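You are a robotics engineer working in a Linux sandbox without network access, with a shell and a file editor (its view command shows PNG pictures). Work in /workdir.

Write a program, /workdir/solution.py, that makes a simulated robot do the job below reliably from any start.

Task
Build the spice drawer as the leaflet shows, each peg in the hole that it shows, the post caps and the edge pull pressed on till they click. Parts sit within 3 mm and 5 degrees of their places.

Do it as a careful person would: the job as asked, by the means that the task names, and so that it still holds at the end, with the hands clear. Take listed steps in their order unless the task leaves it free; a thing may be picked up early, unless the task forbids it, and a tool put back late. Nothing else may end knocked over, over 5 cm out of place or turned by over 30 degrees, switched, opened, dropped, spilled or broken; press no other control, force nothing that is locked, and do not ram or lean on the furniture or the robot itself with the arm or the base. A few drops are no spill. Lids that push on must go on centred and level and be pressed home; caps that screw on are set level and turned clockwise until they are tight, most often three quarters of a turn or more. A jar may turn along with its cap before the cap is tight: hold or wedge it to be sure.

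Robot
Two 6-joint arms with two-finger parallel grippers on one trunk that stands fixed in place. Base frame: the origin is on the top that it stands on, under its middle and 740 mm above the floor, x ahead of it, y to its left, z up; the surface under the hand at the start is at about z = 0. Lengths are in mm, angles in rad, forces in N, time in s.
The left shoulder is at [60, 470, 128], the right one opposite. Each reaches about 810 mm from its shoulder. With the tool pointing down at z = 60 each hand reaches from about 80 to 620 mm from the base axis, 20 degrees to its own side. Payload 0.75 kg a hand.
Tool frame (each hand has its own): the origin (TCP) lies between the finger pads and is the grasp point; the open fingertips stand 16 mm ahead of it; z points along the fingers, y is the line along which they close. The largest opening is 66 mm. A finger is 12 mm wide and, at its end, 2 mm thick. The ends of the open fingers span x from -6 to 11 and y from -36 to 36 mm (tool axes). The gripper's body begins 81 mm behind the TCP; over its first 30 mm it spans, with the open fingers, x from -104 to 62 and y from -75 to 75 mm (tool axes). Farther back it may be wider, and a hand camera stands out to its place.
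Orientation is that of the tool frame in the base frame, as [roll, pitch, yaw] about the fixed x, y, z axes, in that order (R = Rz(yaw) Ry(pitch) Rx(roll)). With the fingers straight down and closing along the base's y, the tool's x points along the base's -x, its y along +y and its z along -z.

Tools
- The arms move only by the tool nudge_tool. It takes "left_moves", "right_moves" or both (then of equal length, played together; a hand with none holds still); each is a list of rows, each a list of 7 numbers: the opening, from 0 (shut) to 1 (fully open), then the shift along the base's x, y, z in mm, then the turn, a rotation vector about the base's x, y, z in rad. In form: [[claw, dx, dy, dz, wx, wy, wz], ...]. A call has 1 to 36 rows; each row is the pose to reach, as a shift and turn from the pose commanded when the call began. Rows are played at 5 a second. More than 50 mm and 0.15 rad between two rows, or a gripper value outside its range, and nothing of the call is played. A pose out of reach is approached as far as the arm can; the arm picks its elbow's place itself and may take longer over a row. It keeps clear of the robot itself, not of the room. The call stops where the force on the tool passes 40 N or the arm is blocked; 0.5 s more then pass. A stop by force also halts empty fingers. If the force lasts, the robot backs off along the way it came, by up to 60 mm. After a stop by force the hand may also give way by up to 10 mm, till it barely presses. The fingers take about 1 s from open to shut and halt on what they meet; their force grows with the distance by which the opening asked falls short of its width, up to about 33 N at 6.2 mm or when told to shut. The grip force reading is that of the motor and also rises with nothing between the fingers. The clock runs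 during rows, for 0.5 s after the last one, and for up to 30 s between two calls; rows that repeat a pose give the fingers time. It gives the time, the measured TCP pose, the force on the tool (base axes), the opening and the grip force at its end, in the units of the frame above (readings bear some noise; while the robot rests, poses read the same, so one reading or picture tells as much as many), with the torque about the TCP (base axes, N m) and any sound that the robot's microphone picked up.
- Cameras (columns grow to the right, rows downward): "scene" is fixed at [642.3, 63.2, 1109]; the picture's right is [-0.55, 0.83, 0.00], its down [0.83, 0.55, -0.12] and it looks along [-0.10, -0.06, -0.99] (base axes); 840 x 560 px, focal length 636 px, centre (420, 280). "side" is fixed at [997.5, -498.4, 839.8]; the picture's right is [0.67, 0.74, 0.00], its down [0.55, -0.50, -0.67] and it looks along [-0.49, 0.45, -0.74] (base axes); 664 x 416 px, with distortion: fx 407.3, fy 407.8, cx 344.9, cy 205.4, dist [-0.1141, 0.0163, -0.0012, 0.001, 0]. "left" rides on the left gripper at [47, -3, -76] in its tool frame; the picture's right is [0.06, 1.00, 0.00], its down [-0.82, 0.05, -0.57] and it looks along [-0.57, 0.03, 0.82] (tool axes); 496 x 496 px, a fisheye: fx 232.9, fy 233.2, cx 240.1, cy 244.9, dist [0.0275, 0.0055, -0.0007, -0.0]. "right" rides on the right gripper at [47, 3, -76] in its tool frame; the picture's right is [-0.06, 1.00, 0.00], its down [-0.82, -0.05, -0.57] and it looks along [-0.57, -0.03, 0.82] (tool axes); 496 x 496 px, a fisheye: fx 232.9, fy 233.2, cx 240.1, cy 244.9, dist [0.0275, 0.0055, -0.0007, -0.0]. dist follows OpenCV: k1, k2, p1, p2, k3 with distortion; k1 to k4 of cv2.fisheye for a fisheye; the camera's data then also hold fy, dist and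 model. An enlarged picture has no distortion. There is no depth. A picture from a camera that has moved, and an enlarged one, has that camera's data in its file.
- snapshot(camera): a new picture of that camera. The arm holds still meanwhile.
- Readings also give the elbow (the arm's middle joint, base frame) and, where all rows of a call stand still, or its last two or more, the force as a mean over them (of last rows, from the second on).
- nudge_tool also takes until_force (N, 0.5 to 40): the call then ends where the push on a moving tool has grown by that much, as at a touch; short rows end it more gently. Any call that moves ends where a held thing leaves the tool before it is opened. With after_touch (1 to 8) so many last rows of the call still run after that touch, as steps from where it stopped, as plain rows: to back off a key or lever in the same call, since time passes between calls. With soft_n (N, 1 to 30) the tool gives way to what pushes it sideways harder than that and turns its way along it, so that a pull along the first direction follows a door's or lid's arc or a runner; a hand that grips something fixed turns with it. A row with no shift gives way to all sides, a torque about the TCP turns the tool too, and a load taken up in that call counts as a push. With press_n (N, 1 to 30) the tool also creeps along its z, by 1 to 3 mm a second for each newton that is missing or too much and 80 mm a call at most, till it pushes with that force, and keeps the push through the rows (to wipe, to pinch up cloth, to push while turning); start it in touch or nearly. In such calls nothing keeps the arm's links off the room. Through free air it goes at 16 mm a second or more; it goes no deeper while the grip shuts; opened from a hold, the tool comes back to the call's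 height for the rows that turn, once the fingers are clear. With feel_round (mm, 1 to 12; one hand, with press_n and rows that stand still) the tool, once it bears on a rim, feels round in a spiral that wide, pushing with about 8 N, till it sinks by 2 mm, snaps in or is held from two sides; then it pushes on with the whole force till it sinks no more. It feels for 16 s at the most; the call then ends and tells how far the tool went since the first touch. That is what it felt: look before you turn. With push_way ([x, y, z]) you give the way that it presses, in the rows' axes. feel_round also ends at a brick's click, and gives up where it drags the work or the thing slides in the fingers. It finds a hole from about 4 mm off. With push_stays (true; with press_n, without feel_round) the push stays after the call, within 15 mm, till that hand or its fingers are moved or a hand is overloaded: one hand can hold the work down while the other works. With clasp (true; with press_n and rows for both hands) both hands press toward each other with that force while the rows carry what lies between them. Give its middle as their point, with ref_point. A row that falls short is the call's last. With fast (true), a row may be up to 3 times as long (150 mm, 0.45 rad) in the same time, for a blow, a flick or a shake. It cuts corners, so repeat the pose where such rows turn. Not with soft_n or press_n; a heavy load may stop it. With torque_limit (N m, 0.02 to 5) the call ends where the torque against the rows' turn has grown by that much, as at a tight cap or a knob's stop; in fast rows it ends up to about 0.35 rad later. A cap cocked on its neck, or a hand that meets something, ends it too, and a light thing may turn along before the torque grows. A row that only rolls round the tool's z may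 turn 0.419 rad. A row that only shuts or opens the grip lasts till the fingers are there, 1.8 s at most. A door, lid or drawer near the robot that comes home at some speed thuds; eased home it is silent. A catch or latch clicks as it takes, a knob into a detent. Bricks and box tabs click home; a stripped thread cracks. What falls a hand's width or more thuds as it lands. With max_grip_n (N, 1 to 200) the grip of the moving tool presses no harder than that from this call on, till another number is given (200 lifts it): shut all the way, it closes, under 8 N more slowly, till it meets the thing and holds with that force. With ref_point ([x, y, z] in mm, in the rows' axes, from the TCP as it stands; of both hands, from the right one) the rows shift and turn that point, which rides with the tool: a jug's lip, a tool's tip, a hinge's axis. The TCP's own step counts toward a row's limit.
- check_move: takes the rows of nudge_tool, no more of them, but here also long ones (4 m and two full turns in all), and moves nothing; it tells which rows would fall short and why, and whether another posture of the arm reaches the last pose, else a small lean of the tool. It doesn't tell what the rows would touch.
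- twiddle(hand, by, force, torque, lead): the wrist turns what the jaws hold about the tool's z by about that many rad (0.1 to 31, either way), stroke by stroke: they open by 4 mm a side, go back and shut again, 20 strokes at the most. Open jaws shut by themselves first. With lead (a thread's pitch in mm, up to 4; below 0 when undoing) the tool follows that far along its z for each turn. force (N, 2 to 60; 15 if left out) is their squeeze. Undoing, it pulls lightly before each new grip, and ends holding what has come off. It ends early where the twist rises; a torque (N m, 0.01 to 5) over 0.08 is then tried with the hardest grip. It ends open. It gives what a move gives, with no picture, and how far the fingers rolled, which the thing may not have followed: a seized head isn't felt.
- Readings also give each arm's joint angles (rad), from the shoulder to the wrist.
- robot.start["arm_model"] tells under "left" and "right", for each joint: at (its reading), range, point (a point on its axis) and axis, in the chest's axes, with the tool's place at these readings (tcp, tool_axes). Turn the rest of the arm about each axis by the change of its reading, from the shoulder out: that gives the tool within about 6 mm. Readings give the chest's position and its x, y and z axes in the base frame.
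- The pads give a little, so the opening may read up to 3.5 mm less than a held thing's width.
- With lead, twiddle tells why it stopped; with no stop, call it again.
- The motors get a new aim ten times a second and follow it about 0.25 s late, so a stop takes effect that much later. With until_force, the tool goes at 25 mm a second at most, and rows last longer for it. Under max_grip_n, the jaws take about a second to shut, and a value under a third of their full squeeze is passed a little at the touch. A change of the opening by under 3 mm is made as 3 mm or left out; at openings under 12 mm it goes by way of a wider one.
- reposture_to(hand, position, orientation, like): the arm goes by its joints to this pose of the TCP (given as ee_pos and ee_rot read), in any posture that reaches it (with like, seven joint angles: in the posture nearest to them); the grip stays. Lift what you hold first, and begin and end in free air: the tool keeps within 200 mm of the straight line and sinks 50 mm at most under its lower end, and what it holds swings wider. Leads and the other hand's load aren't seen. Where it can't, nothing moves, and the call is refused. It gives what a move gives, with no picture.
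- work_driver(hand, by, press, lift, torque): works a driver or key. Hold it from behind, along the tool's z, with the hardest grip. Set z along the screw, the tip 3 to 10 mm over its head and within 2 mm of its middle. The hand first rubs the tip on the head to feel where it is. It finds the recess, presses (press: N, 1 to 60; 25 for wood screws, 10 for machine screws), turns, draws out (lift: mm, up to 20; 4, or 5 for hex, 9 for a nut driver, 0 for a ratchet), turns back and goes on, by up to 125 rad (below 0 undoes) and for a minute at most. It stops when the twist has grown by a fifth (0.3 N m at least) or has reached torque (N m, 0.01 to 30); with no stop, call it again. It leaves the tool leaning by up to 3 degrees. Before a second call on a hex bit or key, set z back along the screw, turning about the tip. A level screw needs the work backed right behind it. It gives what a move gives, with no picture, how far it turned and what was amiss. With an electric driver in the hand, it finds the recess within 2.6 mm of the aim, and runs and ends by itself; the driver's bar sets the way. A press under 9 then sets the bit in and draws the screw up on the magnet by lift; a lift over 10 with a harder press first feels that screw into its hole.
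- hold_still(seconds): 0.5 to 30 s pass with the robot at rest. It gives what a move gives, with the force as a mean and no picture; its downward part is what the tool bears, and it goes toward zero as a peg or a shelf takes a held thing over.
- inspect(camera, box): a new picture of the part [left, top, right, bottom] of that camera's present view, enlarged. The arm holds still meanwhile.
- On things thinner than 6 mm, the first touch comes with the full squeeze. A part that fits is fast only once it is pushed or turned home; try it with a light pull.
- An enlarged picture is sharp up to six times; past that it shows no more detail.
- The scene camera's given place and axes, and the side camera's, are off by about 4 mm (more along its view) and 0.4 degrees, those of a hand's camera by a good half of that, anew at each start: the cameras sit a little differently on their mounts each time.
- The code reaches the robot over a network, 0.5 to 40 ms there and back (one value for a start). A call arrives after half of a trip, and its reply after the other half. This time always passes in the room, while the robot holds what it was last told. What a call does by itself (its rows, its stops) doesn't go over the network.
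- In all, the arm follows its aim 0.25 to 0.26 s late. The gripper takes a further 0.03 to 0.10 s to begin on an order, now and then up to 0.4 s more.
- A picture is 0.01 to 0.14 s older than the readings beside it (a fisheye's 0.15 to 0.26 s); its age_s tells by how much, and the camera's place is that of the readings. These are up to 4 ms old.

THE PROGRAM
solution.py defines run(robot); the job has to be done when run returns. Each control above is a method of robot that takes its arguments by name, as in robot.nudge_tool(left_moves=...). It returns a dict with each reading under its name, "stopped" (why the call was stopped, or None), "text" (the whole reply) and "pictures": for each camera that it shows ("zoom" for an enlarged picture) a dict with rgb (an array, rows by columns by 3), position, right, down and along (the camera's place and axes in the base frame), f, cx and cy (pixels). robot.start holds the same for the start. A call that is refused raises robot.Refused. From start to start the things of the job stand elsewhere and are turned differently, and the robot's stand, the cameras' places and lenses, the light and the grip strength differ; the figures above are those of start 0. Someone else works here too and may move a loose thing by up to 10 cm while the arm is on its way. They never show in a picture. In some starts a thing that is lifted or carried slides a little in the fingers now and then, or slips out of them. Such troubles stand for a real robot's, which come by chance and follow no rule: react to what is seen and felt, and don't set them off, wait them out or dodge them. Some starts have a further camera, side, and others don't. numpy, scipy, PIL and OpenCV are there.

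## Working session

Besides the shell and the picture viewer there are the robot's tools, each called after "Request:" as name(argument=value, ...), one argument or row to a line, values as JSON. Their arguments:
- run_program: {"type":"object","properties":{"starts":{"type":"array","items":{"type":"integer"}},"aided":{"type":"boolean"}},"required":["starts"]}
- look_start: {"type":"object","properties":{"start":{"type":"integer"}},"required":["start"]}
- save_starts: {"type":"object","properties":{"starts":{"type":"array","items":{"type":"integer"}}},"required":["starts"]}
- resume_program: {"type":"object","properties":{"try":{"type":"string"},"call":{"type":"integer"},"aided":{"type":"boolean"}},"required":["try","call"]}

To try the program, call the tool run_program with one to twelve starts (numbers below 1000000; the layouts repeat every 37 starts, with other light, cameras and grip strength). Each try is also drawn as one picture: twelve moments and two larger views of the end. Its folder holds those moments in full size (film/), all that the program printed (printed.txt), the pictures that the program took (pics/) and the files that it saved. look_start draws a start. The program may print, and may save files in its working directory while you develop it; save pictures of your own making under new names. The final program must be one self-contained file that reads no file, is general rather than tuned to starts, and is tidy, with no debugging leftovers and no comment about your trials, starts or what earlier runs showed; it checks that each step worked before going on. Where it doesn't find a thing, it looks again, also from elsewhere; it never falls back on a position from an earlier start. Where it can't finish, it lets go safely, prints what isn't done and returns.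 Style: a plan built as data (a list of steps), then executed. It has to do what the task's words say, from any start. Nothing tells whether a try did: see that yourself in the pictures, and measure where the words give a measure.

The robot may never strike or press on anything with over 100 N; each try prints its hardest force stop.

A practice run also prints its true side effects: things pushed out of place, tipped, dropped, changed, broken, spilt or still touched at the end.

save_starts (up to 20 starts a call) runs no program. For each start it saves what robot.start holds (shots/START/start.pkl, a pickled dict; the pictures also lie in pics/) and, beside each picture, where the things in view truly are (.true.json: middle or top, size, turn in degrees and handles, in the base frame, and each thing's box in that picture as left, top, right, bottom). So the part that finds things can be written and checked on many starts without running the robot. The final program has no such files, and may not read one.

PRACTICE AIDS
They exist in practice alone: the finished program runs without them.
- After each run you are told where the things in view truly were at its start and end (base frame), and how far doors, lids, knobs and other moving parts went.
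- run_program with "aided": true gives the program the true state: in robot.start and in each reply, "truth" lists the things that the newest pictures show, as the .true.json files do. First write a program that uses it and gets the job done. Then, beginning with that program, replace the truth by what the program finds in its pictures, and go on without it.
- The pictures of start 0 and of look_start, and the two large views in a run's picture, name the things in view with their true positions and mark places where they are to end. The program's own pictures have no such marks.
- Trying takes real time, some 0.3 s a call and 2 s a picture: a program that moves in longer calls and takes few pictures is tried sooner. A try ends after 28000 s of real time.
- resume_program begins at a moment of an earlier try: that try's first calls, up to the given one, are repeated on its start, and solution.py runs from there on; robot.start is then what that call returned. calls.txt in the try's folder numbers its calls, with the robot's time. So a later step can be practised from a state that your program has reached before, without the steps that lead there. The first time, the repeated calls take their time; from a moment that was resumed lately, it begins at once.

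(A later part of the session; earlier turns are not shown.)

```bash
cd /workdir; cat src/plan.py src/arm.py
```

```text
# ---------------------------------------------------------------- choosing grips and hand-overs

PICK_SPREAD, PASS_SPREAD, RELEASE_SPREAD, STAND_OFF, HAND_OVER_COST = 20.0, 20.0, 9.0, 45.0, 2.5
OTHER = {"left": "right", "right": "left"}


@dataclass
class Grips:
    """Grips of one hand on a part: tool poses in the part's frame, widths and costs."""
    hand: str
    G: np.ndarray
    width: np.ndarray
    cost: np.ndarray

    def __getitem__(self, some):
        return Grips(self.hand, self.G[some], self.width[some], self.cost[some])

    def sample(self, count):
        """The best few and an even spread of the others that can be used."""
        order = np.argsort(self.cost)[:np.isfinite(self.cost).sum()]
        return self[order[np.unique((np.linspace(0, 1, count) ** 1.5 * (len(order) - 1)).astype(int))] if len(order) else order]


@dataclass
class Route:
    """The grips by which a part travels, and its poses where one hand passes it to the next."""
    cost: float
    grips: list
    meetings: list


def reach_cost(hand, tools, rise):
    """The worst awkwardness at a grip, backed off from it, and lifted with the part."""
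    return np.max([awkwardness(joints(hand, T)) for T in (tools, tools @ at(0, 0, -STAND_OFF), shifted(tools, UP * rise))], 0)


def tightness(tools, widths, spread, obstacles):
    """A cost for how near the hand comes to the obstacles on its way to a grip; infinite if it touches."""
    room = np.full(len(tools), 8.0)
    for width, back in itertools.product(np.unique(widths), (0, 0.4, 1)):
        some = (widths == width) & (room > 1)
        if some.any():
            hand = hand_blocks(min(66, width + spread), width).at(tools[some] @ at(0, 0, -back * STAND_OFF))
            room[some] = np.minimum(room[some], hand.clearance(obstacles, 8.0))
    return np.where(room > 1, 1.5 * ramp(room, 8, 1) ** 2, np.inf)


def access_cost(hand, tools, width, rise, spread, obstacles):
    """What it costs a hand to work at each of the tool poses."""
    cost, width = np.full(tools.shape[:-2], np.inf), np.broadcast_to(width, tools.shape[:-2])
    some = tools[..., 2, 2] < 0.1
    cost[some] = reach_cost(hand, tools[some], rise)
    some = np.isfinite(cost)
    cost[some] += tightness(tools[some], width[some], spread, obstacles)
    some = np.isfinite(cost)
    cost[some] += 2 / np.maximum(ramp(link_blocks(hand, joints(hand, tools[some])).clearance(obstacles, 20.0), 4, 20), 1e-9) - 2
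    return np.where(cost < 50, cost, np.inf)


def grips_at(hand, kind, T, rise, spread, obstacles, extra=0.0):
    """All of a hand's grips on a part at T: one row for each turn that leaves the part the same."""
    G, width, weakness = kind.grips
    G = kind.turns[:, None] @ G
    return Grips(hand, G, np.broadcast_to(width, G.shape[:2]), access_cost(hand, T @ G, width, rise, spread, obstacles) + weakness + extra)


def meeting_tools(hand):
    """Poses over the middle of the table at which a hand can comfortably hold a part out."""
    grid = np.meshgrid((370, 430, 490), (-70, 0, 70), (200, 250), np.arange(-135, 16, 15) * DEG * SIDE[hand],
                       np.arange(0, 1.7, 0.2), np.arange(-150, 151, 30) * DEG)
    x, y, z, heading, pitch, roll = (a.ravel() for a in grid)
    tools = tool_pose(np.c_[x, y, z], heading, pitch) @ rot_z(roll)
    cost = reach_cost(hand, tools, 0) + (z - 200) / 500
    return tools[cost < 1.2], cost[cost < 1.2]


def fitting_pairs(givers, takers, count):
    """The cheapest pairs of grips with which two hands can hold a part at once, as (cost, giver, taker)."""
    depths, radii = np.array([12, 2, -15, -45, -95, -150]), np.array([5, 7, 9, 14, 25, 35])
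    spines = [g.G[:, None, :3, 3] + depths[:, None] * g.G[:, None, :3, 2] for g in (givers, takers)]
    cost = givers.cost[:, None] + takers.cost
    for i, j in itertools.product(range(len(depths)), repeat=2):
        cost[norm(spines[0][:, None, i] - spines[1][:, j]) < radii[i] + radii[j]] = np.inf
    order, pairs = np.argsort(cost, None)[:np.isfinite(cost).sum()], []
    hand = hand_blocks(givers.width.max() + PASS_SPREAD, min(givers.width.min(), takers.width.min()))
    for first in range(0, min(len(order), 30000), 1000):
        a, b = np.unravel_index(order[first:first + 1000], cost.shape)
        between = inv(givers.G[a]) @ takers.G[b]
        room = hand.at(between).clearance(hand)
        some = room > 2.5
        for T in (between @ at(0, 0, -30), at(0, 0, 30) @ between):
            room[some] = np.minimum(room[some], hand.at(T[some]).clearance(hand))
        pairs += [(cost[i, j] + ramp(r, 10, 2.5) ** 2, i, j) for i, j, r in zip(a, b, room) if r > 2.5]
        if len(pairs) > 5 * count:
            break
    return [(c, givers[i], takers[j]) for c, i, j in sorted(pairs)[:5 * count:5]]


def hand_overs(kind, givers, takers, obstacles):
    """Routes from one of the givers' grips to one of the takers', cheapest first."""
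    if not len(givers.G) or not len(takers.G):
        return []
    tools, ease = meeting_tools(givers.hand)
    routes = []
    for cost, giver, taker in fitting_pairs(givers, takers, 24):
        parts = tools @ inv(giver.G)
        total = ease + reach_cost(taker.hand, parts @ taker.G, 0)
        best = np.argsort(total)[:60:4]
        sides = [Blocks.joined([hand_blocks(g.width + PASS_SPREAD).at(parts[best] @ g.G @ at(0, 0, -back)) for back in (0, STAND_OFF)]
                               + [link_blocks(g.hand, joints(g.hand, parts[best] @ g.G))]) for g in (giver, taker)]
        room = Blocks.joined(sides + [kind.shape.blocks.at(parts[best])]).clearance(obstacles, 25.0)
        best = best[(room >= 25) & np.isfinite(total[best])]
        if len(best):
            routes.append(Route(cost + total[best[0]] + HAND_OVER_COST, [giver, taker], [parts[best[0]]]))
    return sorted(routes, key=lambda r: r.cost)


def best_route(kind, starts, ends, obstacles):
    """The cheapest way from a grip in starts to one in ends (for each hand, as grips_at gives them), or None."""
    columns, routes, givers, takers = np.arange(len(kind.grips[0])), [], {}, {}
    for hand in SIDE:
        first = starts[hand][starts[hand].cost.argmin(0), columns]
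        last = ends[hand].cost.min(0)
        i = (first.cost + last).argmin()
        routes.append(Route(first.cost[i] + last[i], [first[i]], []))
        givers[hand] = first.sample(220)
        plain = Grips(hand, kind.grips[0], kind.grips[1], last).sample(220)
        turns = kind.turns[::max(1, len(kind.turns) // 8)]
        takers[hand] = Grips(hand, (turns[:, None] @ plain.G).reshape(-1, 4, 4), np.tile(plain.width, len(turns)), np.tile(plain.cost, len(turns)))
    for hand in SIDE:
        least = givers[hand].cost.min(initial=np.inf) + takers[OTHER[hand]].cost.min(initial=np.inf) + HAND_OVER_COST
        if least < min(r.cost for r in routes):
            routes += hand_overs(kind, givers[hand], takers[OTHER[hand]], obstacles)[:1]
    for hand in SIDE:
        if np.isinf(min(r.cost for r in routes)):
            for second in hand_overs(kind, Grips(OTHER[hand], *kind.grips).sample(300), takers[hand], obstacles)[:12]:
                routes += [Route(first.cost + second.cost, first.grips + second.grips[1:], first.meetings + second.meetings)
                           for first in hand_overs(kind, givers[hand], second.grips[0][None], obstacles)[:1]]
    route = min(routes, key=lambda r: r.cost)
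    return route if np.isfinite(route.cost) else None


# ---------------------------------------------------------------- the arms

class Trouble(Exception):
    """A move or a check that didn't come out as it should."""


class Link:
    """The robot's controls, with the latest readings."""

    def __init__(self, robot):
        self.robot, self.now = robot, dict(robot.start)
        self.lenses = {camera: View(picture) for camera, picture in robot.start["pictures"].items()}

    def call(self, name, **arguments):
        try:
            reply = getattr(self.robot, name)(**arguments)
        except self.robot.Refused as refusal:
            raise Trouble(f"{name} was refused: {refusal}") from None
        self.now.update(reply)
        called(name, arguments, reply)  #dev
        return reply

    def picture(self, camera):
        return View(self.call("snapshot", camera=camera)["pictures"][camera])

    def close_up(self, camera, T, points, most=6.0):
        """An enlarged picture of the points, from the camera at T."""
        frame = self.lenses[camera].box_round(T, points, most)
        return View(self.call("inspect", camera=camera, box=[int(round(b)) for b in frame])["pictures"]["zoom"])


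class Arm:
    """One arm. Poses given to it are true ones: it learns how its readings err, and allows for its joints' sag and friction."""

    ERROR_SPREAD = np.r_[np.array([1.5, 1.0, 1.0, 3, 3, 4]) * DEG, 10, 10, 3, 0.4, 0.4, 0.6, np.full(3, 0.25 * DEG)]
    # In mrad: a joint's sag and friction, as a constant and for each metre of the hand's lever about it.
    SAG = np.array([[0, -6.6, 0, 0, 0, 0], [0, 55.6, 31.1, 132, 95, 0]])
    FRICTION = np.array([[5.2, 0, 7.8, 1.5, 1.4, 4.2], [0, 26.5, 0, 0, 0, 0]])
    STIFFNESS = np.array([43.0, 265.0, 227.0, 78.0, 37.0, 10.0]) * 1e3

    def __init__(self, link, hand):
        self.link, self.hand = link, hand
        self.mount = inv(self.read_pose()) @ link.lenses[hand].T
        self.error, self.sightings, self.bias = np.zeros(15), [], SAME
        self.aim, self.meant, self.aim_known = self.read_joints(), self.read_joints(), False
        self.trim, self.lead, self.push, self.claw = np.zeros(6), np.zeros(6), np.zeros(6), 1.0
        self.load, self.load_width, self.said = None, 0.0, ""

    def reading(self, name):
        return self.link.now[f"{self.hand}_{name}"]

    def read_pose(self):
        return pose(self.reading("ee_pos"), Rotation.from_euler("xyz", self.reading("ee_rot")).as_matrix())

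    def read_joints(self):
        return joints(self.hand, self.read_pose())

    @property
    def width(self):
        return self.reading("width")

    def modelled(self, read, error):
        return shifted(forward(self.hand, read + error[:6]), error[6:9])

    @property
    def T(self):
        """Where the tool truly is."""
        return self.bias @ self.modelled(self.read_joints(), self.error)

    @property
    def camera_in_tool(self):
        return self.mount @ small_pose(self.error[9:])

    @property
    def camera(self):
        return self.T @ self.camera_in_tool

    def joints_for(self, T):
        """What the joints read with the tool truly at T."""
        return joints(self.hand, shifted(inv(self.bias) @ T, -self.error[6:9])) - self.error[:6]

    def learn(self, camera, spread):
        """Takes in where the camera was seen to be, and fits the errors of the readings anew."""
        floor = np.diag(np.r_[0.5, 0.5, 0.5, np.full(3, 0.12 * DEG)] ** 2)
        self.sightings.append((self.read_joints(), inv(camera), np.linalg.cholesky(np.linalg.inv(spread + floor)).T))
        read, back, weight = (np.array(column) for column in zip(*self.sightings))

        def misses(error):
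            D = back @ self.modelled(read, error) @ self.mount @ small_pose(error[9:])
            return np.einsum("nij,nj->ni", weight, np.c_[D[:, :3, 3], turn_vector(D[:, :3, :3])])

        for _ in range(2):
            r = misses(self.error)
            J = np.stack([(misses(self.error + d) - r) * 1e3 for d in np.diag(self.ERROR_SPREAD * 1e-3)], -1)
            w = 1 / (1 + (r ** 2).sum(1) / 20) if len(r) > 4 else np.ones(len(r))
            H = np.einsum("n,nij,nik->jk", w, J, J) + np.eye(15)
            g = np.einsum("n,nij,ni->j", w, J, r) + self.error / self.ERROR_SPREAD
            self.error = self.error - np.linalg.solve(H, g) * self.ERROR_SPREAD

    def correct(self, camera):
        """Makes up, for moves nearby, what is left between the model and where the camera was seen to be."""
        self.bias = squared_up(camera @ inv(self.modelled(self.read_joints(), self.error) @ self.camera_in_tool))

    def levers(self, q, force, point):
        """The torque in each joint of a force at a point of the tool."""
        return np.r_[force, np.cross(forward(self.hand, q)[:3, :3] @ point, force)] @ jacobian(self.hand, q)

    def slack(self, q):
        """How far weight pulls each joint past its aim, and how far friction lets it stand off from there."""
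        lever = self.levers(q, -UP, (0, 0, -130)) / 1000
        sag = (self.SAG[0] + self.SAG[1] * lever) / 1000 + self.trim
        if self.load:
            shape = self.load.kind.shape
            sag += self.levers(q, -UP * shape.weight, apply(self.load.local, shape.middle)) / self.STIFFNESS
        return sag, (self.FRICTION[0] + self.FRICTION[1] * np.abs(lever)) / 1000

    def rows(self, aims):
        start, poses = forward(self.hand, self.aim), forward(self.hand, np.array(aims))
        return np.c_[np.full(len(poses), self.claw), poses[:, :3, 3] - start[:3, 3], turn_vector(poses[:, :3, :3] @ start[:3, :3].T)].tolist()

    def lose_aim(self):
        """After a stop the robot takes the place where the arm stands for its aim."""
        self.aim, self.push, self.aim_known = self.read_joints(), np.zeros(6), False
        self.stand()

    def renew_aim(self):
        """In free air, gives the arm an aim that is known again."""
        if not self.aim_known:
            aim = self.read_joints() - self.slack(self.read_joints())[0]
            T = forward(self.hand, aim)
            self.link.call("reposture_to", hand=self.hand, position=T[:3, 3].tolist(),
                           orientation=Rotation.from_matrix(T[:3, :3]).as_euler("xyz").tolist())
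            self.aim, self.aim_known = aim, True
            self.stand()

    def play(self, aims, **options):
        """Sends joint aims, a row for each and more where they lie far apart; says whether they were played to the end."""
        steps, self.said = [], ""
        for last, aim in zip([self.aim] + list(aims), aims):
            distance, angle = gap(forward(self.hand, last), forward(self.hand, aim))
            steps += list(np.linspace(last, aim, int(max(distance / 42, angle / 0.13)) + 2)[1:])
        for first in range(0, len(steps), 36):
            reply = self.link.call("nudge_tool", **{self.hand + "_moves": self.rows(steps[first:first + 36])}, **options)
            self.said += reply["text"]
            if reply["stopped"]:
                self.lose_aim()
                return False
            self.aim = steps[first:first + 36][-1]
        return True

    def aims_along(self, path, push=0.0):
        """Aims that lead each joint along the path by as much as friction holds it back, and by push, eased in."""
        aims, before = [], self.push
        for i, q in enumerate(path):
            sag, friction = self.slack(q)
            self.push = before + (push - before) * min(1, (i + 1) / min(4, len(path)))
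            self.lead = np.clip(self.lead + 4 * (q - self.meant), -friction, friction)
            self.meant = q
            aims.append(np.clip(q + self.lead + self.push - sag, JOINT_LOW, JOINT_HIGH))
        return aims

    def line(self, poses, speed):
        """Joint angles, a row apart, along straight lines from where the arm is meant to be through the poses."""
        way = [self.bias @ self.modelled(self.meant, self.error)]
        for goal in poses:
            start = way[-1]
            distance, angle = gap(start, goal)
            count = int(max(1, np.ceil(distance / speed), np.ceil(angle / min(0.12, speed / 150))))
            way += [blend(start, goal, (i + 1) / count) for i in range(count)]
        return self.joints_for(np.array(way[1:]))

    def glide(self, path):
        """Follows joint angles through free air, and trims the sag by where the arm comes to rest."""
        aims = self.aims_along(path)
        if not self.play(aims + aims[-1:]):
            raise Trouble(f"the {self.hand} arm met something")
        miss = self.read_joints() - self.meant
        missed(self, miss)  #dev
        self.trim = 0.9 * self.trim + 0.2 * np.clip(miss, -0.01, 0.01)
        self.stand()

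    def stand(self):
        """Takes the place where the arm stands for the one that is meant."""
        self.meant = self.read_joints()
        sag, friction = self.slack(self.meant)
        self.lead = np.clip(self.aim - self.push + sag - self.meant, -friction, friction)

    def go(self, *poses, speed=25.0):
        self.glide(self.line(poses, speed))

    def swing(self, *postures):
        """Goes through the joint angles, straight in joint space and easing at each."""
        path = [self.meant]
        for q in postures:
            count = int(np.abs((q - path[-1]) * [1, 1, 0.8, 0.6, 0.6, 0.6]).max() / 0.06) + 3
            path += list(path[-1] + (q - path[-1]) * (1 - np.cos(np.linspace(0, np.pi, count + 1)[1:, None])) / 2)
        self.glide(path[1:])

    def bear(self, poses, force, point, speed=3.0):
        """Goes through poses with a point of the tool pressing down by a force; says whether it ran to the end."""
        path = list(self.line(poses, speed))
        return self.play(self.aims_along(path + path[-1:] * max(1, 4 - len(path)), self.levers(path[-1], -UP * force, point) / self.STIFFNESS))

    def stiffness(self, point):
        """The force at a point of the tool for each mm that it gives upward."""
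        return 1 / (self.levers(self.meant, UP, point) ** 2 / self.STIFFNESS).sum()

    def relax(self):
        """Takes the strain off the arm where it stands."""
        self.stand()
        self.lead = np.zeros(6)
        self.play(self.aims_along([self.meant] * 3))

    def grip(self, width, rows=1):
        self.claw = min(1.0, width / 66)
        self.play([self.aim] * rows)


def in_step(paths):
    """Has both arms follow their joint angles together."""
    aims = {arm: arm.aims_along(path) for arm, path in paths.items()}
    reply = next(iter(paths)).link.call("nudge_tool", **{arm.hand + "_moves": arm.rows(aims[arm]) for arm in paths})
    for arm in paths:
        arm.aim = aims[arm][-1]
        if reply["stopped"]:
            arm.lose_aim()
    if reply["stopped"]:
        raise Trouble("the arms met something")
```

```bash
cd /workdir; cat src/cell.py src/survey.py src/carry.py
```

```text
# ---------------------------------------------------------------- the robot among its things

TABLE = Blocks.of(box(-300, 1000, -1000, 1000, -100, 0))
ROBOT_FRAME = Blocks.of([box(-80, 90, -70, 70, 0, 1200), box(-80, 170, -330, 330, 0, 90)]
                        + [square(half, 0, top, 60, 470 * side) for side in (-1, 1) for half, top in ((112, 45), (60, 70))])
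PARKED = {hand: joints(hand, tool_pose((300, 500 * side, 320), 0, 0.1)) for hand, side in SIDE.items()}
STANDING, LEANING, HELD = (4, 4, 1, 1, 1, 3), (1, 1, 0.5, 2.5, 2.5, 3), (3, 0.8, 3, 0.8, 4, 0.8)
SEEN = 0.45


class Thing:
    """A part or a fixture. Its pose is kept in the frame of the thing or arm that holds it."""

    def __init__(self, kind, T, holder=None):
        self.kind, self.fitted = kind, False
        self.put(T, holder)

    def put(self, T, holder=None):
        self.holder, self.local = holder, squared_up(T if holder is None else inv(holder.T) @ T)

    @property
    def T(self):
        return self.local if self.holder is None else self.holder.T @ self.local

    @property
    def corners(self):
        return apply(self.T, self.kind.shape.corners)


class Cell:
    """The arms, the cameras, and what is known of the things on the table."""

    def __init__(self, robot):
        self.link = Link(robot)
        self.arms = {hand: Arm(self.link, hand) for hand in SIDE}
        self.scene = self.link.lenses["scene"].T
        self.things, self.board, self.wood, self.last_views = [], None, None, []
        self.random = np.random.default_rng(0)

    def add(self, kind, T, holder=None):
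        self.things.append(Thing(kind, T, holder))
        return self.things[-1]

    # ---- keeping clear

    def obstacles(self, *but):
        standing = [t for t in self.things if t not in but and not isinstance(t.holder, Arm)]
        return Blocks.joined([TABLE, ROBOT_FRAME] + [t.kind.shape.blocks.at(t.T, t.kind.margin) for t in standing])

    @staticmethod
    def bulk(arm, read):
        """The arm's links, hand and load with the joints at these readings."""
        tools = arm.modelled(read, arm.error)
        parts = [link_blocks(arm.hand, read + arm.error[:6]).at(SAME), hand_blocks(max(arm.width, 66 * arm.claw), margin=2).at(tools)]
        return Blocks.joined(parts + ([arm.load.kind.shape.blocks.at(tools @ arm.load.local)] if arm.load else []))

    def travel(self, arm, goal):
        """Takes an arm to a tool pose, or to joint readings, by a way that keeps clear of everything."""
        arm.renew_aim()
        arm.stand()
        arm.bias = SAME
        start, goal = arm.meant, goal if goal.ndim == 1 else arm.joints_for(goal)
        other = self.arms[OTHER[arm.hand]]
        fixed = Blocks.joined([self.obstacles(), self.bulk(other, other.read_joints())])
        ends = self.bulk(arm, np.array([start, goal]))
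        tight = ends.clearance(fixed, 30.0)

        def shortfall(vias):
            stops = [start, *vias, goal]
            path = np.vstack([np.linspace(a, b, int(np.abs(b - a).max() / 0.04) + 2) for a, b in zip(stops, stops[1:])])
            if (path[:, 4] < min(0.25, start[4], goal[4])).any() or (path < JOINT_LOW).any() or (path > JOINT_HIGH).any():
                return np.inf
            away = norm(forward(arm.hand, path)[:, None, :3, 3] - forward(arm.hand, np.array([start, goal]))[:, :3, 3])
            wanted = np.minimum(22, (tight - 3 + 0.12 * away).min(1))
            return (wanted - self.bulk(arm, path).clearance(fixed, 22.0)).max()

        best = (np.inf, [])
        for vias in self.detours(arm, start, goal):
            best = min(best, (shortfall(vias), vias), key=lambda way: way[0])
            if best[0] <= 0:
                break
        if best[0] > 0: log('  travel', arm.hand[0], goal, 'vias', len(best[1]), 'short %.1f' % best[0], tight)  #dev
        if best[0] > 6:
            raise Trouble(f"no clear way for the {arm.hand} arm")
        arm.swing(*best[1], goal)

    def travel_near(self, arm, poses):
        """Travels to the first of the tool poses that is within reach and well clear, or else to the clearest."""
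        arm.bias = SAME
        read = arm.joints_for(np.array(poses))
        room = self.bulk(arm, read).clearance(self.obstacles(), 15.0)
        self.travel(arm, read[np.argmax(room - 100 * np.isinf(awkwardness(read + arm.error[:6])))])

    def detours(self, arm, start, goal):
        """Lists of postures to pass on the way, the shortest first."""
        def raised(q, height):
            up = arm.joints_for(shifted(arm.modelled(q, arm.error), UP * height))
            return up if np.isfinite(awkwardness(up)) else q - [0, height / norm(forward(arm.hand, q)[:2, 3] - SHOULDER[arm.hand][:2]), 0, 0, 0, 0]

        for first, last in sorted(itertools.product((0, 50, 100, 170), repeat=2), key=sum):
            yield [raised(q, height) for q, height in ((start, first), (goal, last)) if height]
        for _ in range(150):
            first, last = self.random.choice((0, 30, 80, 150), 2)
            middle = start + (goal - start) * self.random.uniform(0.2, 0.8, 6) + self.random.normal([0, -0.3, 0.1, 0, 0, 0], 0.25)
            yield [raised(start, first), middle, raised(goal, last)]

    def park(self, *arms):
        for arm in arms or self.arms.values():
            if np.abs(arm.read_joints() - PARKED[arm.hand]).max() > 0.1:
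                self.travel(arm, PARKED[arm.hand])

    # ---- looking

    def sight(self, views, camera, free, used=(), arm=None):
        """Sets up a fit of the free things (each with its spread), helped by the used ones; all else only hides."""
        bodies = {}
        for thing in self.things:
            riding = arm is not None and thing.holder is arm
            pivot = inv(thing.local) if isinstance(thing.holder, Arm) else SAME
            T = inv(arm.camera_in_tool) @ thing.local if riding else thing.T
            bodies[thing] = Body(thing.kind.shape, T, free.get(thing), thing in free or thing in used, pivot, riding)
        robot = []
        for a in self.arms.values():
            hand = Shape(finger_boxes(a.width + 1) + HAND_BODY[:1 if a is arm else None], spacing=1e3)
            robot.append(Body(hand, inv(a.camera_in_tool) if a is arm else a.T, used=False, riding=a is arm))
            if a is not arm:
                robot += [Body(shape, T, used=False) for shape, T in zip(LINKS, link_poses(a.hand, a.read_joints() + a.error[:6]))]
        return Sight(views, camera, list(bodies.values()) + robot), bodies

    def from_above(self, free, used=(), points=None, search=None):
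        """Fits things in a close-up from the scene camera; gives their bodies, and leaves it to the caller to believe them."""
        view = self.link.close_up("scene", self.scene, np.vstack([t.corners for t in free]) if points is None else points)
        sight, bodies = self.sight([view], Body(None, self.scene), free, used)
        first = bodies[next(iter(free))]
        if search is None:
            sight.refine((10, 6, 3, 2))
        else:
            sight.best_of(first, sight.search(first, search, view, [first], slack=3) + [first.T])
        shown('above', sight, bodies, free)  #dev
        return bodies

    def from_hand(self, arm, free, used, points, searches=()):
        """Fits things, and the camera itself if there are fixtures to go by, in pictures from a hand; gives their bodies."""
        wide, close = self.link.picture(arm.hand), self.link.close_up(arm.hand, arm.camera, points, 3.0)
        dump(self, arm, [wide, close], free, used, searches)  #dev
        camera = Body(None, arm.camera, (2.5, 2.5, 2.5, 1, 1, 1) if used else None)
        sight, bodies = self.sight([wide], camera, free, used, arm)
        starts = [b.T.copy() for b in [camera] + sight.bodies if b.sigma is not None]
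        if used:
            scenery = [b for b in bodies.values() if b.used and not b.riding]
            sight.only(camera, scenery, sight.search(camera, offset_grid((3, 3), (3, 3), 0, (2.5, 0.5), (2.5, 0.5), (1, 1)), wide, scenery, keep=2))
        for thing, offsets in searches:
            body = bodies[thing]
            sight.only(body, [body], sight.search(body, offsets, wide, [body], slack=1 if body.riding else 2, keep=4))
        sight.views = [wide, close]
        sight.refine((5, 3, 2), starts)
        bodies[arm], self.last_views = camera, sight.views
        shown('hand ' + arm.hand, sight, bodies, free)  #dev
        return bodies

    @staticmethod
    def believe(bodies, things, arm=None):
        """Takes over fitted poses: first the camera's, if an arm is given, then those of the things."""
        if arm is not None and bodies[arm].sigma is not None:
            arm.correct(bodies[arm].T)
        for thing in things:
            thing.put(arm.camera @ bodies[thing].T if bodies[thing].riding else bodies[thing].T, thing.holder)


# ---------------------------------------------------------------- taking stock

LEAFLET_LEAN = rot_y(-29.5 * DEG)
IN_RACK = [(BACK_KIND, at(-100, 0, 0, -90)), (RIBBED_KIND, at(-50, 0, 0, -90)), (PLAIN_KIND, at(0, 0, 0, 90)), (LONG_KIND, at(50, 0, 0, 90)),
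           (SHORT_KIND, at(100, -75, 0, 90)), (SHORT_KIND, at(100, 75, 0, 90)), (FRONT_KIND, at(-150, 0, 0, 90))]
ON_TRAY = ([(CAP_KIND, at(40, y, 8)) for y in TRAY_ROW] + [(POST_KIND, at(-100, y)) for y in TRAY_ROW]
           + [(PULL_KIND, at(103.5, 0, 12))] + [(PEG_KIND, at(-30, y)) for y in TRAY_ROW])
RESTS = {PEG_KIND: [at(0, 0, 12)],
         FRONT_KIND: [SAME, at(0, 0, 8) @ rot_x(np.pi / 2)]}
ON_A_TOP = (8, 8, 0.3, 0.1, 0.1, 3)


def clear_the_view(cell):
    """Lifts each arm from the shoulder and swings it to its own side."""
    for arm in cell.arms.values():
        q = arm.read_joints()
        reach = norm(arm.T[:2, 3] - SHOULDER[arm.hand][:2])
        arm.swing(q - [0, max(0.02, (350 - arm.T[2, 3]) / reach), 0, 0, 0, 0], PARKED[arm.hand])
        arm.renew_aim()


def find_board(cell):
    """Finds the drawer bottom, and sets the scene camera's pose right by it."""
    view = cell.link.picture("scene")
    board = Body(BOTTOM, spot_board(view, cell.scene)[0], (20, 20, 0.01, 0.01, 0.01, 5))
    Sight([view], Body(None, cell.scene), [board]).refine((5, 3))
    camera = Body(None, cell.scene, (4, 4, 8, 0.4, 0.4, 0.4))
    if Sight([cell.link.close_up("scene", cell.scene, apply(board.T, BOTTOM.corners))], camera, [board]).refine((12, 6, 3, 2)) < SEEN:
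        raise Trouble("the drawer bottom wasn't found")
    cell.scene, cell.board, cell.wood = camera.T, cell.add(BOTTOM_KIND, board.T), wood_tint(view, camera.T, board.T)
    return view


def unexplained(cell, view, colour):
    """How much each pixel looks like the colour, leaving out the known parts and the leaflet."""
    known = np.zeros((view.height, view.width), np.uint8)
    for thing in cell.things:
        if thing.kind.colour:
            paint(known, view, cell.scene, thing.kind.shape, thing.T)
    return likeness(view.tint - cell.wood, colour) * (1 - cv2.dilate(known, np.ones((3, 3))))


def best_fit(cell, shape, poses, sigma, pivot=SAME):
    """Of rough poses of a shape, the one that fits a close-up best, as a body."""
    bodies = []
    for T in poses:
        view = cell.link.close_up("scene", cell.scene, apply(T, shape.corners), 4.0)
        sight, _ = cell.sight([view], Body(None, cell.scene), {})
        bodies.append(Body(shape, T, sigma, pivot=pivot if pivot is not None else inv(T) @ pose(apply(T, shape.middle))))
        sight.bodies.append(bodies[-1])
        sight.best_of(bodies[-1], sight.search(bodies[-1], offset_grid((9, 1), (9, 1), 0, 0, 0, (4, 1)), view, bodies[-1:], slack=3))
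        shown('fit', sight, {None: bodies[-1]}, [None])  #dev
    return max(bodies, key=lambda body: body.score, default=Body(shape, SAME))


def read_leaflet(cell, view):
    """Finds the leaflet and gives the holes that it shows for the pegs."""
    rough = spot(view, cell.scene, unexplained(cell, view, "grey"), LEAFLET, turned([LEAFLET_LEAN], range(-15, 16, 3)), 2)
    sheet = best_fit(cell, LEAFLET, [T for _, T in rough], (15, 15, 0.5, 0.2, 1, 3), inv(LEAFLET_LEAN))
    cell.add(LEAFLET_KIND, sheet.T)
    drawing = apply(sheet.T, [(0, y, z) for y in (70, 185) for z in (0, 100)])
    holes = read_drawing(cell.link.close_up("scene", cell.scene, drawing), cell.scene, sheet.T)
    if holes is None:
        raise Trouble("the leaflet couldn't be read")
    return holes


def find_holder(cell, view, kind, top, places, marks):
    """Finds the rack or the tray by the first few parts on it, and then checks each of its places for a part."""
    group = Group([(k.shape, T) for k, T in places[:marks]])
    rough = spot(view, cell.scene, unexplained(cell, view, places[0][0].colour), group, turned([at(0, 0, top)], range(-24, 25, 3)), 3)
    body = best_fit(cell, Group([(group, SAME), (kind.shape, SAME)]), [T for score, T in rough if score > 0.7 * rough[0][0]], ON_A_TOP, None)
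    if body.score < SEEN:
        raise Trouble(f"the {kind.name} wasn't found")
    holder = cell.add(kind, body.T)
    parts = [cell.add(k, body.T @ T) for k, T in places]
    bodies = cell.from_above({part: (1.5, 1.5, 0.3, 1.5, 1.5, 1) for part in parts}, [holder])
    for part in parts:
        if bodies[part].score > SEEN:
            part.put(bodies[part].T)
        else:
            cell.things.remove(part)


def turn_about_if_wrong(cell, part, views, camera, arm=None):
    """Turns a ribbed panel end for end in the mind if the pictures clearly show its ribs so; says whether they did."""
    ribs = Shape([b for b in part.kind.shape.boxes if b[1, 2] == RIB_HEIGHT])
    middle = apply(part.T, part.kind.shape.middle * (1, 0, 1))
    ways, evidence = [part.T, turned_about(part.T, middle, np.pi * max(part.T[:3, 1:3].T, key=lambda axis: abs(axis[2])))], []
    for T in ways:
        part.put(T)
        sight, _ = cell.sight(views, Body(None, camera), {}, arm=arm)
        sight.bodies.append(Body(ribs, T, (0.5, 0.5, 0.5, 0.1, 0.1, 0.1)))
        sight.refine((5, 3))
        evidence.append((sight.bodies[-1].score - 0.3) * sight.bodies[-1].count)
    log('  ribs', part.kind.name, np.array(evidence))  #dev
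    wrong = evidence[1] > evidence[0] + 10
    part.put(ways[int(wrong)])
    return wrong


def hunt(cell, view, kind):
    """Looks all over the table for one more part of a kind, in each way that it can rest; gives it, or None."""
    stances = turned(RESTS[kind], range(0, 180, 4) if kind is not PEG_KIND else [0])
    rough = spot(view, cell.scene, unexplained(cell, view, kind.colour), kind.shape, stances, 4)
    poses = [T for score, T in rough if score > max(0.15, 0.7 * rough[0][0])]
    body = best_fit(cell, kind.shape, poses, (8, 8, 1, 3, 3, 4), None)
    if body.score < SEEN:
        return None
    ray = apply(body.T, kind.shape.middle) - cell.scene[:3, 3]
    part = cell.add(kind, shifted(body.T, -ray / ray[2] * apply(body.T, kind.shape.corners)[:, 2].min()))
    if kind in RIBBED_KINDS:
        turn_about_if_wrong(cell, part, [cell.link.close_up("scene", cell.scene, [apply(part.T, kind.shape.middle)], 5.0)], cell.scene)
    return part


def calibrate(cell, arm):
    """Has a hand look at its own fingers and at the drawer bottom from a few sides, to learn where it truly is."""
    side = SIDE[arm.hand]
    for offset, heading, pitch in [((10, 110, 190), -0.6, 0.45), ((-30, 60, 140), -1.4, 0.6), ((40, 110, 120), -0.3, 0.8), ((20, 60, 110), -0.9, 0.75)]:
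        T = tool_pose(cell.board.T[:3, 3] + np.multiply(offset, (1, side, 1)), side * heading, pitch)
        while joints(arm.hand, T)[2] < 0.95:
            T = shifted(T, (-5, 5 * side, 0))
        cell.travel(arm, T)
        view = cell.link.picture(arm.hand)
        if not arm.sightings:
            mount, fingers = Body(None, arm.mount, (2.3, 2.3, 2.3, 0.1, 0.1, 0.1)), Body(OPEN_FINGERS, SAME)
            sight = Sight([view], mount, [fingers])
            if sight.best_of(mount, sight.search(mount, offset_grid((6, 0.7), (6, 0.7), (6, 1.5), 0, 0, 0), view, [fingers], slack=1), (4, 3, 2)) > 0.7:
                log('mount', as_vector(inv(arm.mount) @ mount.T), fingers.score)  #dev
                arm.mount = mount.T
        camera = Body(None, arm.camera, (15, 15, 15, 4, 4, 4))
        sight, bodies = cell.sight([view], camera, {}, [t for t in cell.things if t.kind in (BOTTOM_KIND, TRAY_KIND, PEG_KIND)], arm)
        seen = [b for b in bodies.values() if b.used]
        grid = offset_grid(0, 0, (8, 8), (4, 0.7), (4, 0.7), (3, 1)) if arm.sightings else offset_grid(0, 0, (15, 15), (11, 1), (11, 1), (8, 2))
        share = sight.best_of(camera, sight.search(camera, grid, view, seen, slack=3, keep=3 if arm.sightings else 8) + [camera.T], (12, 8, 4, 2))
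        shown('cal', sight, bodies, [])  #dev
        if share > 0.5:
            before = arm.camera  #dev
            arm.learn(camera.T, camera.spread)
            log('  cal %.2f' % share, vec(inv(before) @ camera.T), vec(inv(arm.camera) @ camera.T))  #dev
    if len(arm.sightings) < 2:
        raise Trouble(f"the {arm.hand} hand couldn't make out the drawer bottom")
    cell.park(arm)


def take_stock(cell):
    """Finds everything on the table and calibrates the arms; gives the holes for the pegs."""
    clear_the_view(cell)
    view = find_board(cell)
    holes = read_leaflet(cell, view)
    find_holder(cell, view, RACK_KIND, RACK_TOP, IN_RACK, 3)
    find_holder(cell, view, TRAY_KIND, TRAY_TOP, ON_TRAY, 4)
    for kind, count in ((FRONT_KIND, 1), (PEG_KIND, 4)):
        for _ in range(count - sum(t.kind is kind for t in cell.things)):
            hunt(cell, view, kind)
    for arm in cell.arms.values():
        calibrate(cell, arm)
    return holes


# ---------------------------------------------------------------- picking up, passing and carrying

LIFT = 32.0
NEARBY = offset_grid((6, 1), (6, 1), (4, 2), 0, 0, (2, 2))
SLID = offset_grid((5, 1), (1, 1), (5, 1), 0, (7.5, 1.5), 0)


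def fixtures(cell):
    return [t for t in cell.things if t.kind in (BOTTOM_KIND, TRAY_KIND, RACK_KIND)]


def around(point, size):
    return np.asarray(point) + corners_of(square(size, -size, size))


def arrive(arm, T, start, tolerance):
    """Comes slowly from start to a tool pose, and once more with its miss made up if that is too large."""
    aim = T
    for _ in range(3):
        arm.go(shifted(start, aim[:3, 3] - T[:3, 3]), speed=12)
        arm.go(aim, speed=5)
        miss = arm.T[:3, 3] - T[:3, 3]
        if (np.abs(miss @ T[:3, :3]) < tolerance).all():
            return
        aim = shifted(aim, -0.5 * miss)


def close_on(arm, part, grip):
    """Shuts the fingers on a part, whose faces then lie flat on the pads."""
    arm.grip(0, rows=2)
    log('  closed', arm.hand[0], arm.width, 'off', vec(inv(arm.T) @ part.T @ grip.G), 'F', arm.reading('grasp_force'))  #dev
    if not -4 < arm.width - grip.width < 2.5:
        arm.grip(grip.width + PICK_SPREAD)
        arm.stand()
        arm.go(arm.T @ at(0, 0, -STAND_OFF), speed=8)
        raise Trouble(f"the fingers didn't close on the {part.kind.name}")
    arm.stand()
    part.put(arm.T @ small_pose(as_vector(inv(arm.T) @ part.T @ grip.G) * (1, 0, 1, 0, 1, 0)) @ inv(grip.G), arm)
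    arm.load, arm.load_width = part, grip.width


def check_hold(arm):
    if arm.width < arm.load_width - 4:
        raise Trouble(f"the {arm.load.kind.name} slipped out of the fingers")


def reach_for(cell, part, grip):
    """Brings the open fingers round a part."""
    arm = cell.arms[grip.hand]
    arm.grip(grip.width + PICK_SPREAD)
    near = part.T @ grip.G @ at(0, 0, -STAND_OFF)
    cell.travel_near(arm, [near @ at(0, 0, -40), shifted(near, 40 * UP), shifted(near @ at(0, 0, -15), 15 * UP), near])
    for look in range(2):
        bodies = cell.from_hand(arm, {part: (4, 4, 2, 2, 2, 2)}, fixtures(cell), around((part.T @ grip.G)[:3, 3], 35), [(part, NEARBY)] if look == 0 else ())
        if bodies[part].score < SEEN:
            raise Trouble(f"the {part.kind.name} isn't where it was")
        cell.believe(bodies, [] if part.fitted else [part], arm)
        if look == 0:
            if part.kind in RIBBED_KINDS and turn_about_if_wrong(cell, part, cell.last_views, arm.camera, arm):
                raise Trouble(f"the {part.kind.name} stands the other way round")
            arm.go(part.T @ grip.G @ at(0, 0, -STAND_OFF), speed=12)
    arrive(arm, part.T @ grip.G, part.T @ grip.G @ at(0, 0, -20), (2.0, 2.5, 2.0))


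def pick_up(cell, part, grip):
    arm = cell.arms[grip.hand]
    reach_for(cell, part, grip)
    close_on(arm, part, grip)
    arm.go(shifted(arm.T, UP * LIFT), speed=6)
    check_hold(arm)


def look_at_load(cell, arm, used=(), free=None, points=None, search=SLID):
    """Measures how the part lies in the fingers, along with the used and the free things around it."""
    part = arm.load
    check_hold(arm)
    free = {part: HELD, **(free or {})}
    bodies = cell.from_hand(arm, free, used, around(arm.T[:3, 3], 30) if points is None else points, [(part, search)])
    if bodies[part].score < SEEN:
        raise Trouble(f"the {part.kind.name} can't be made out in the fingers")
    cell.believe(bodies, [t for t in free if bodies[t].score > SEEN], arm)


def pass_over(cell, part, meeting, grip):
    giver, taker = part.holder, cell.arms[grip.hand]
    cell.travel(giver, meeting @ inv(part.local))
    look_at_load(cell, giver)
    taker.grip(grip.width + PASS_SPREAD)
    near = part.T @ grip.G @ at(0, 0, -STAND_OFF)
    cell.travel_near(taker, [near @ at(0, 0, -35), near @ at(0, 0, -15), near])
    for back in (STAND_OFF, 25):
        bodies = cell.from_hand(taker, {part: (5, 5, 5, 2, 2, 2)}, (), around((part.T @ grip.G)[:3, 3], 35),
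                                [(part, offset_grid((8, 1), (8, 1), (8, 1), 0, 0, 0))] if back == STAND_OFF else ())
        check_hold(giver)
        if bodies[part].score < SEEN:
            raise Trouble(f"the {part.kind.name} can't be made out for the hand-over")
        taker.bias = squared_up(part.T @ inv(bodies[part].T) @ taker.bias)
        if back == STAND_OFF:
            taker.go(part.T @ grip.G @ at(0, 0, -STAND_OFF + 8), speed=12)
    arrive(taker, part.T @ grip.G, part.T @ grip.G @ at(0, 0, -20), (1.5, 2.5, 1.5))
    close_on(taker, part, grip)
    giver.load = None
    giver.relax()
    giver.grip(giver.load_width + PASS_SPREAD, rows=2)
    giver.stand()
    giver.go(giver.T @ at(0, 0, -STAND_OFF - 15), speed=10)
    check_hold(taker)
    cell.park(giver)


def fetch(cell, step):
    """Picks up a part for the step and gets it into the hand that can fit it; gives that arm."""
    goal, spare = shifted(cell.board.T @ step.place, UP * step.drop), [t for t in cell.things if t.kind is step.kind and not t.fitted]
    ends = {hand: grips_at(hand, step.kind, goal, step.rise, RELEASE_SPREAD, cell.obstacles(), step.kind.blindness()) for hand in SIDE}
    routes = []
    for part in spare:
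        obstacles = cell.obstacles(part)
        route = best_route(step.kind, {hand: grips_at(hand, step.kind, part.T, LIFT, PICK_SPREAD, obstacles) for hand in SIDE}, ends, obstacles)
        if route:
            routes.append((route, part))
            if route.cost < 1:
                break
    if not routes:
        raise Trouble(f"no way to get a {step.kind.name} to its place")
    route, part = min(routes, key=lambda r: r[0].cost)
    log(' route %.1f' % route.cost, part.T[:3, 3], [(g.hand[0], g.G[:3, 3], 'h%.0f p%.2f r%d' % (np.arctan2(g.G[1, 2], g.G[0, 2]) / DEG, np.arccos(-g.G[2, 2]), g.G[2, 0] > 0)) for g in route.grips])  #dev
    cell.park(cell.arms[OTHER[route.grips[0].hand]])
    pick_up(cell, part, route.grips[0])
    for meeting, grip in zip(route.meetings, route.grips[1:]):
        pass_over(cell, part, meeting, grip)
    return part.holder
```

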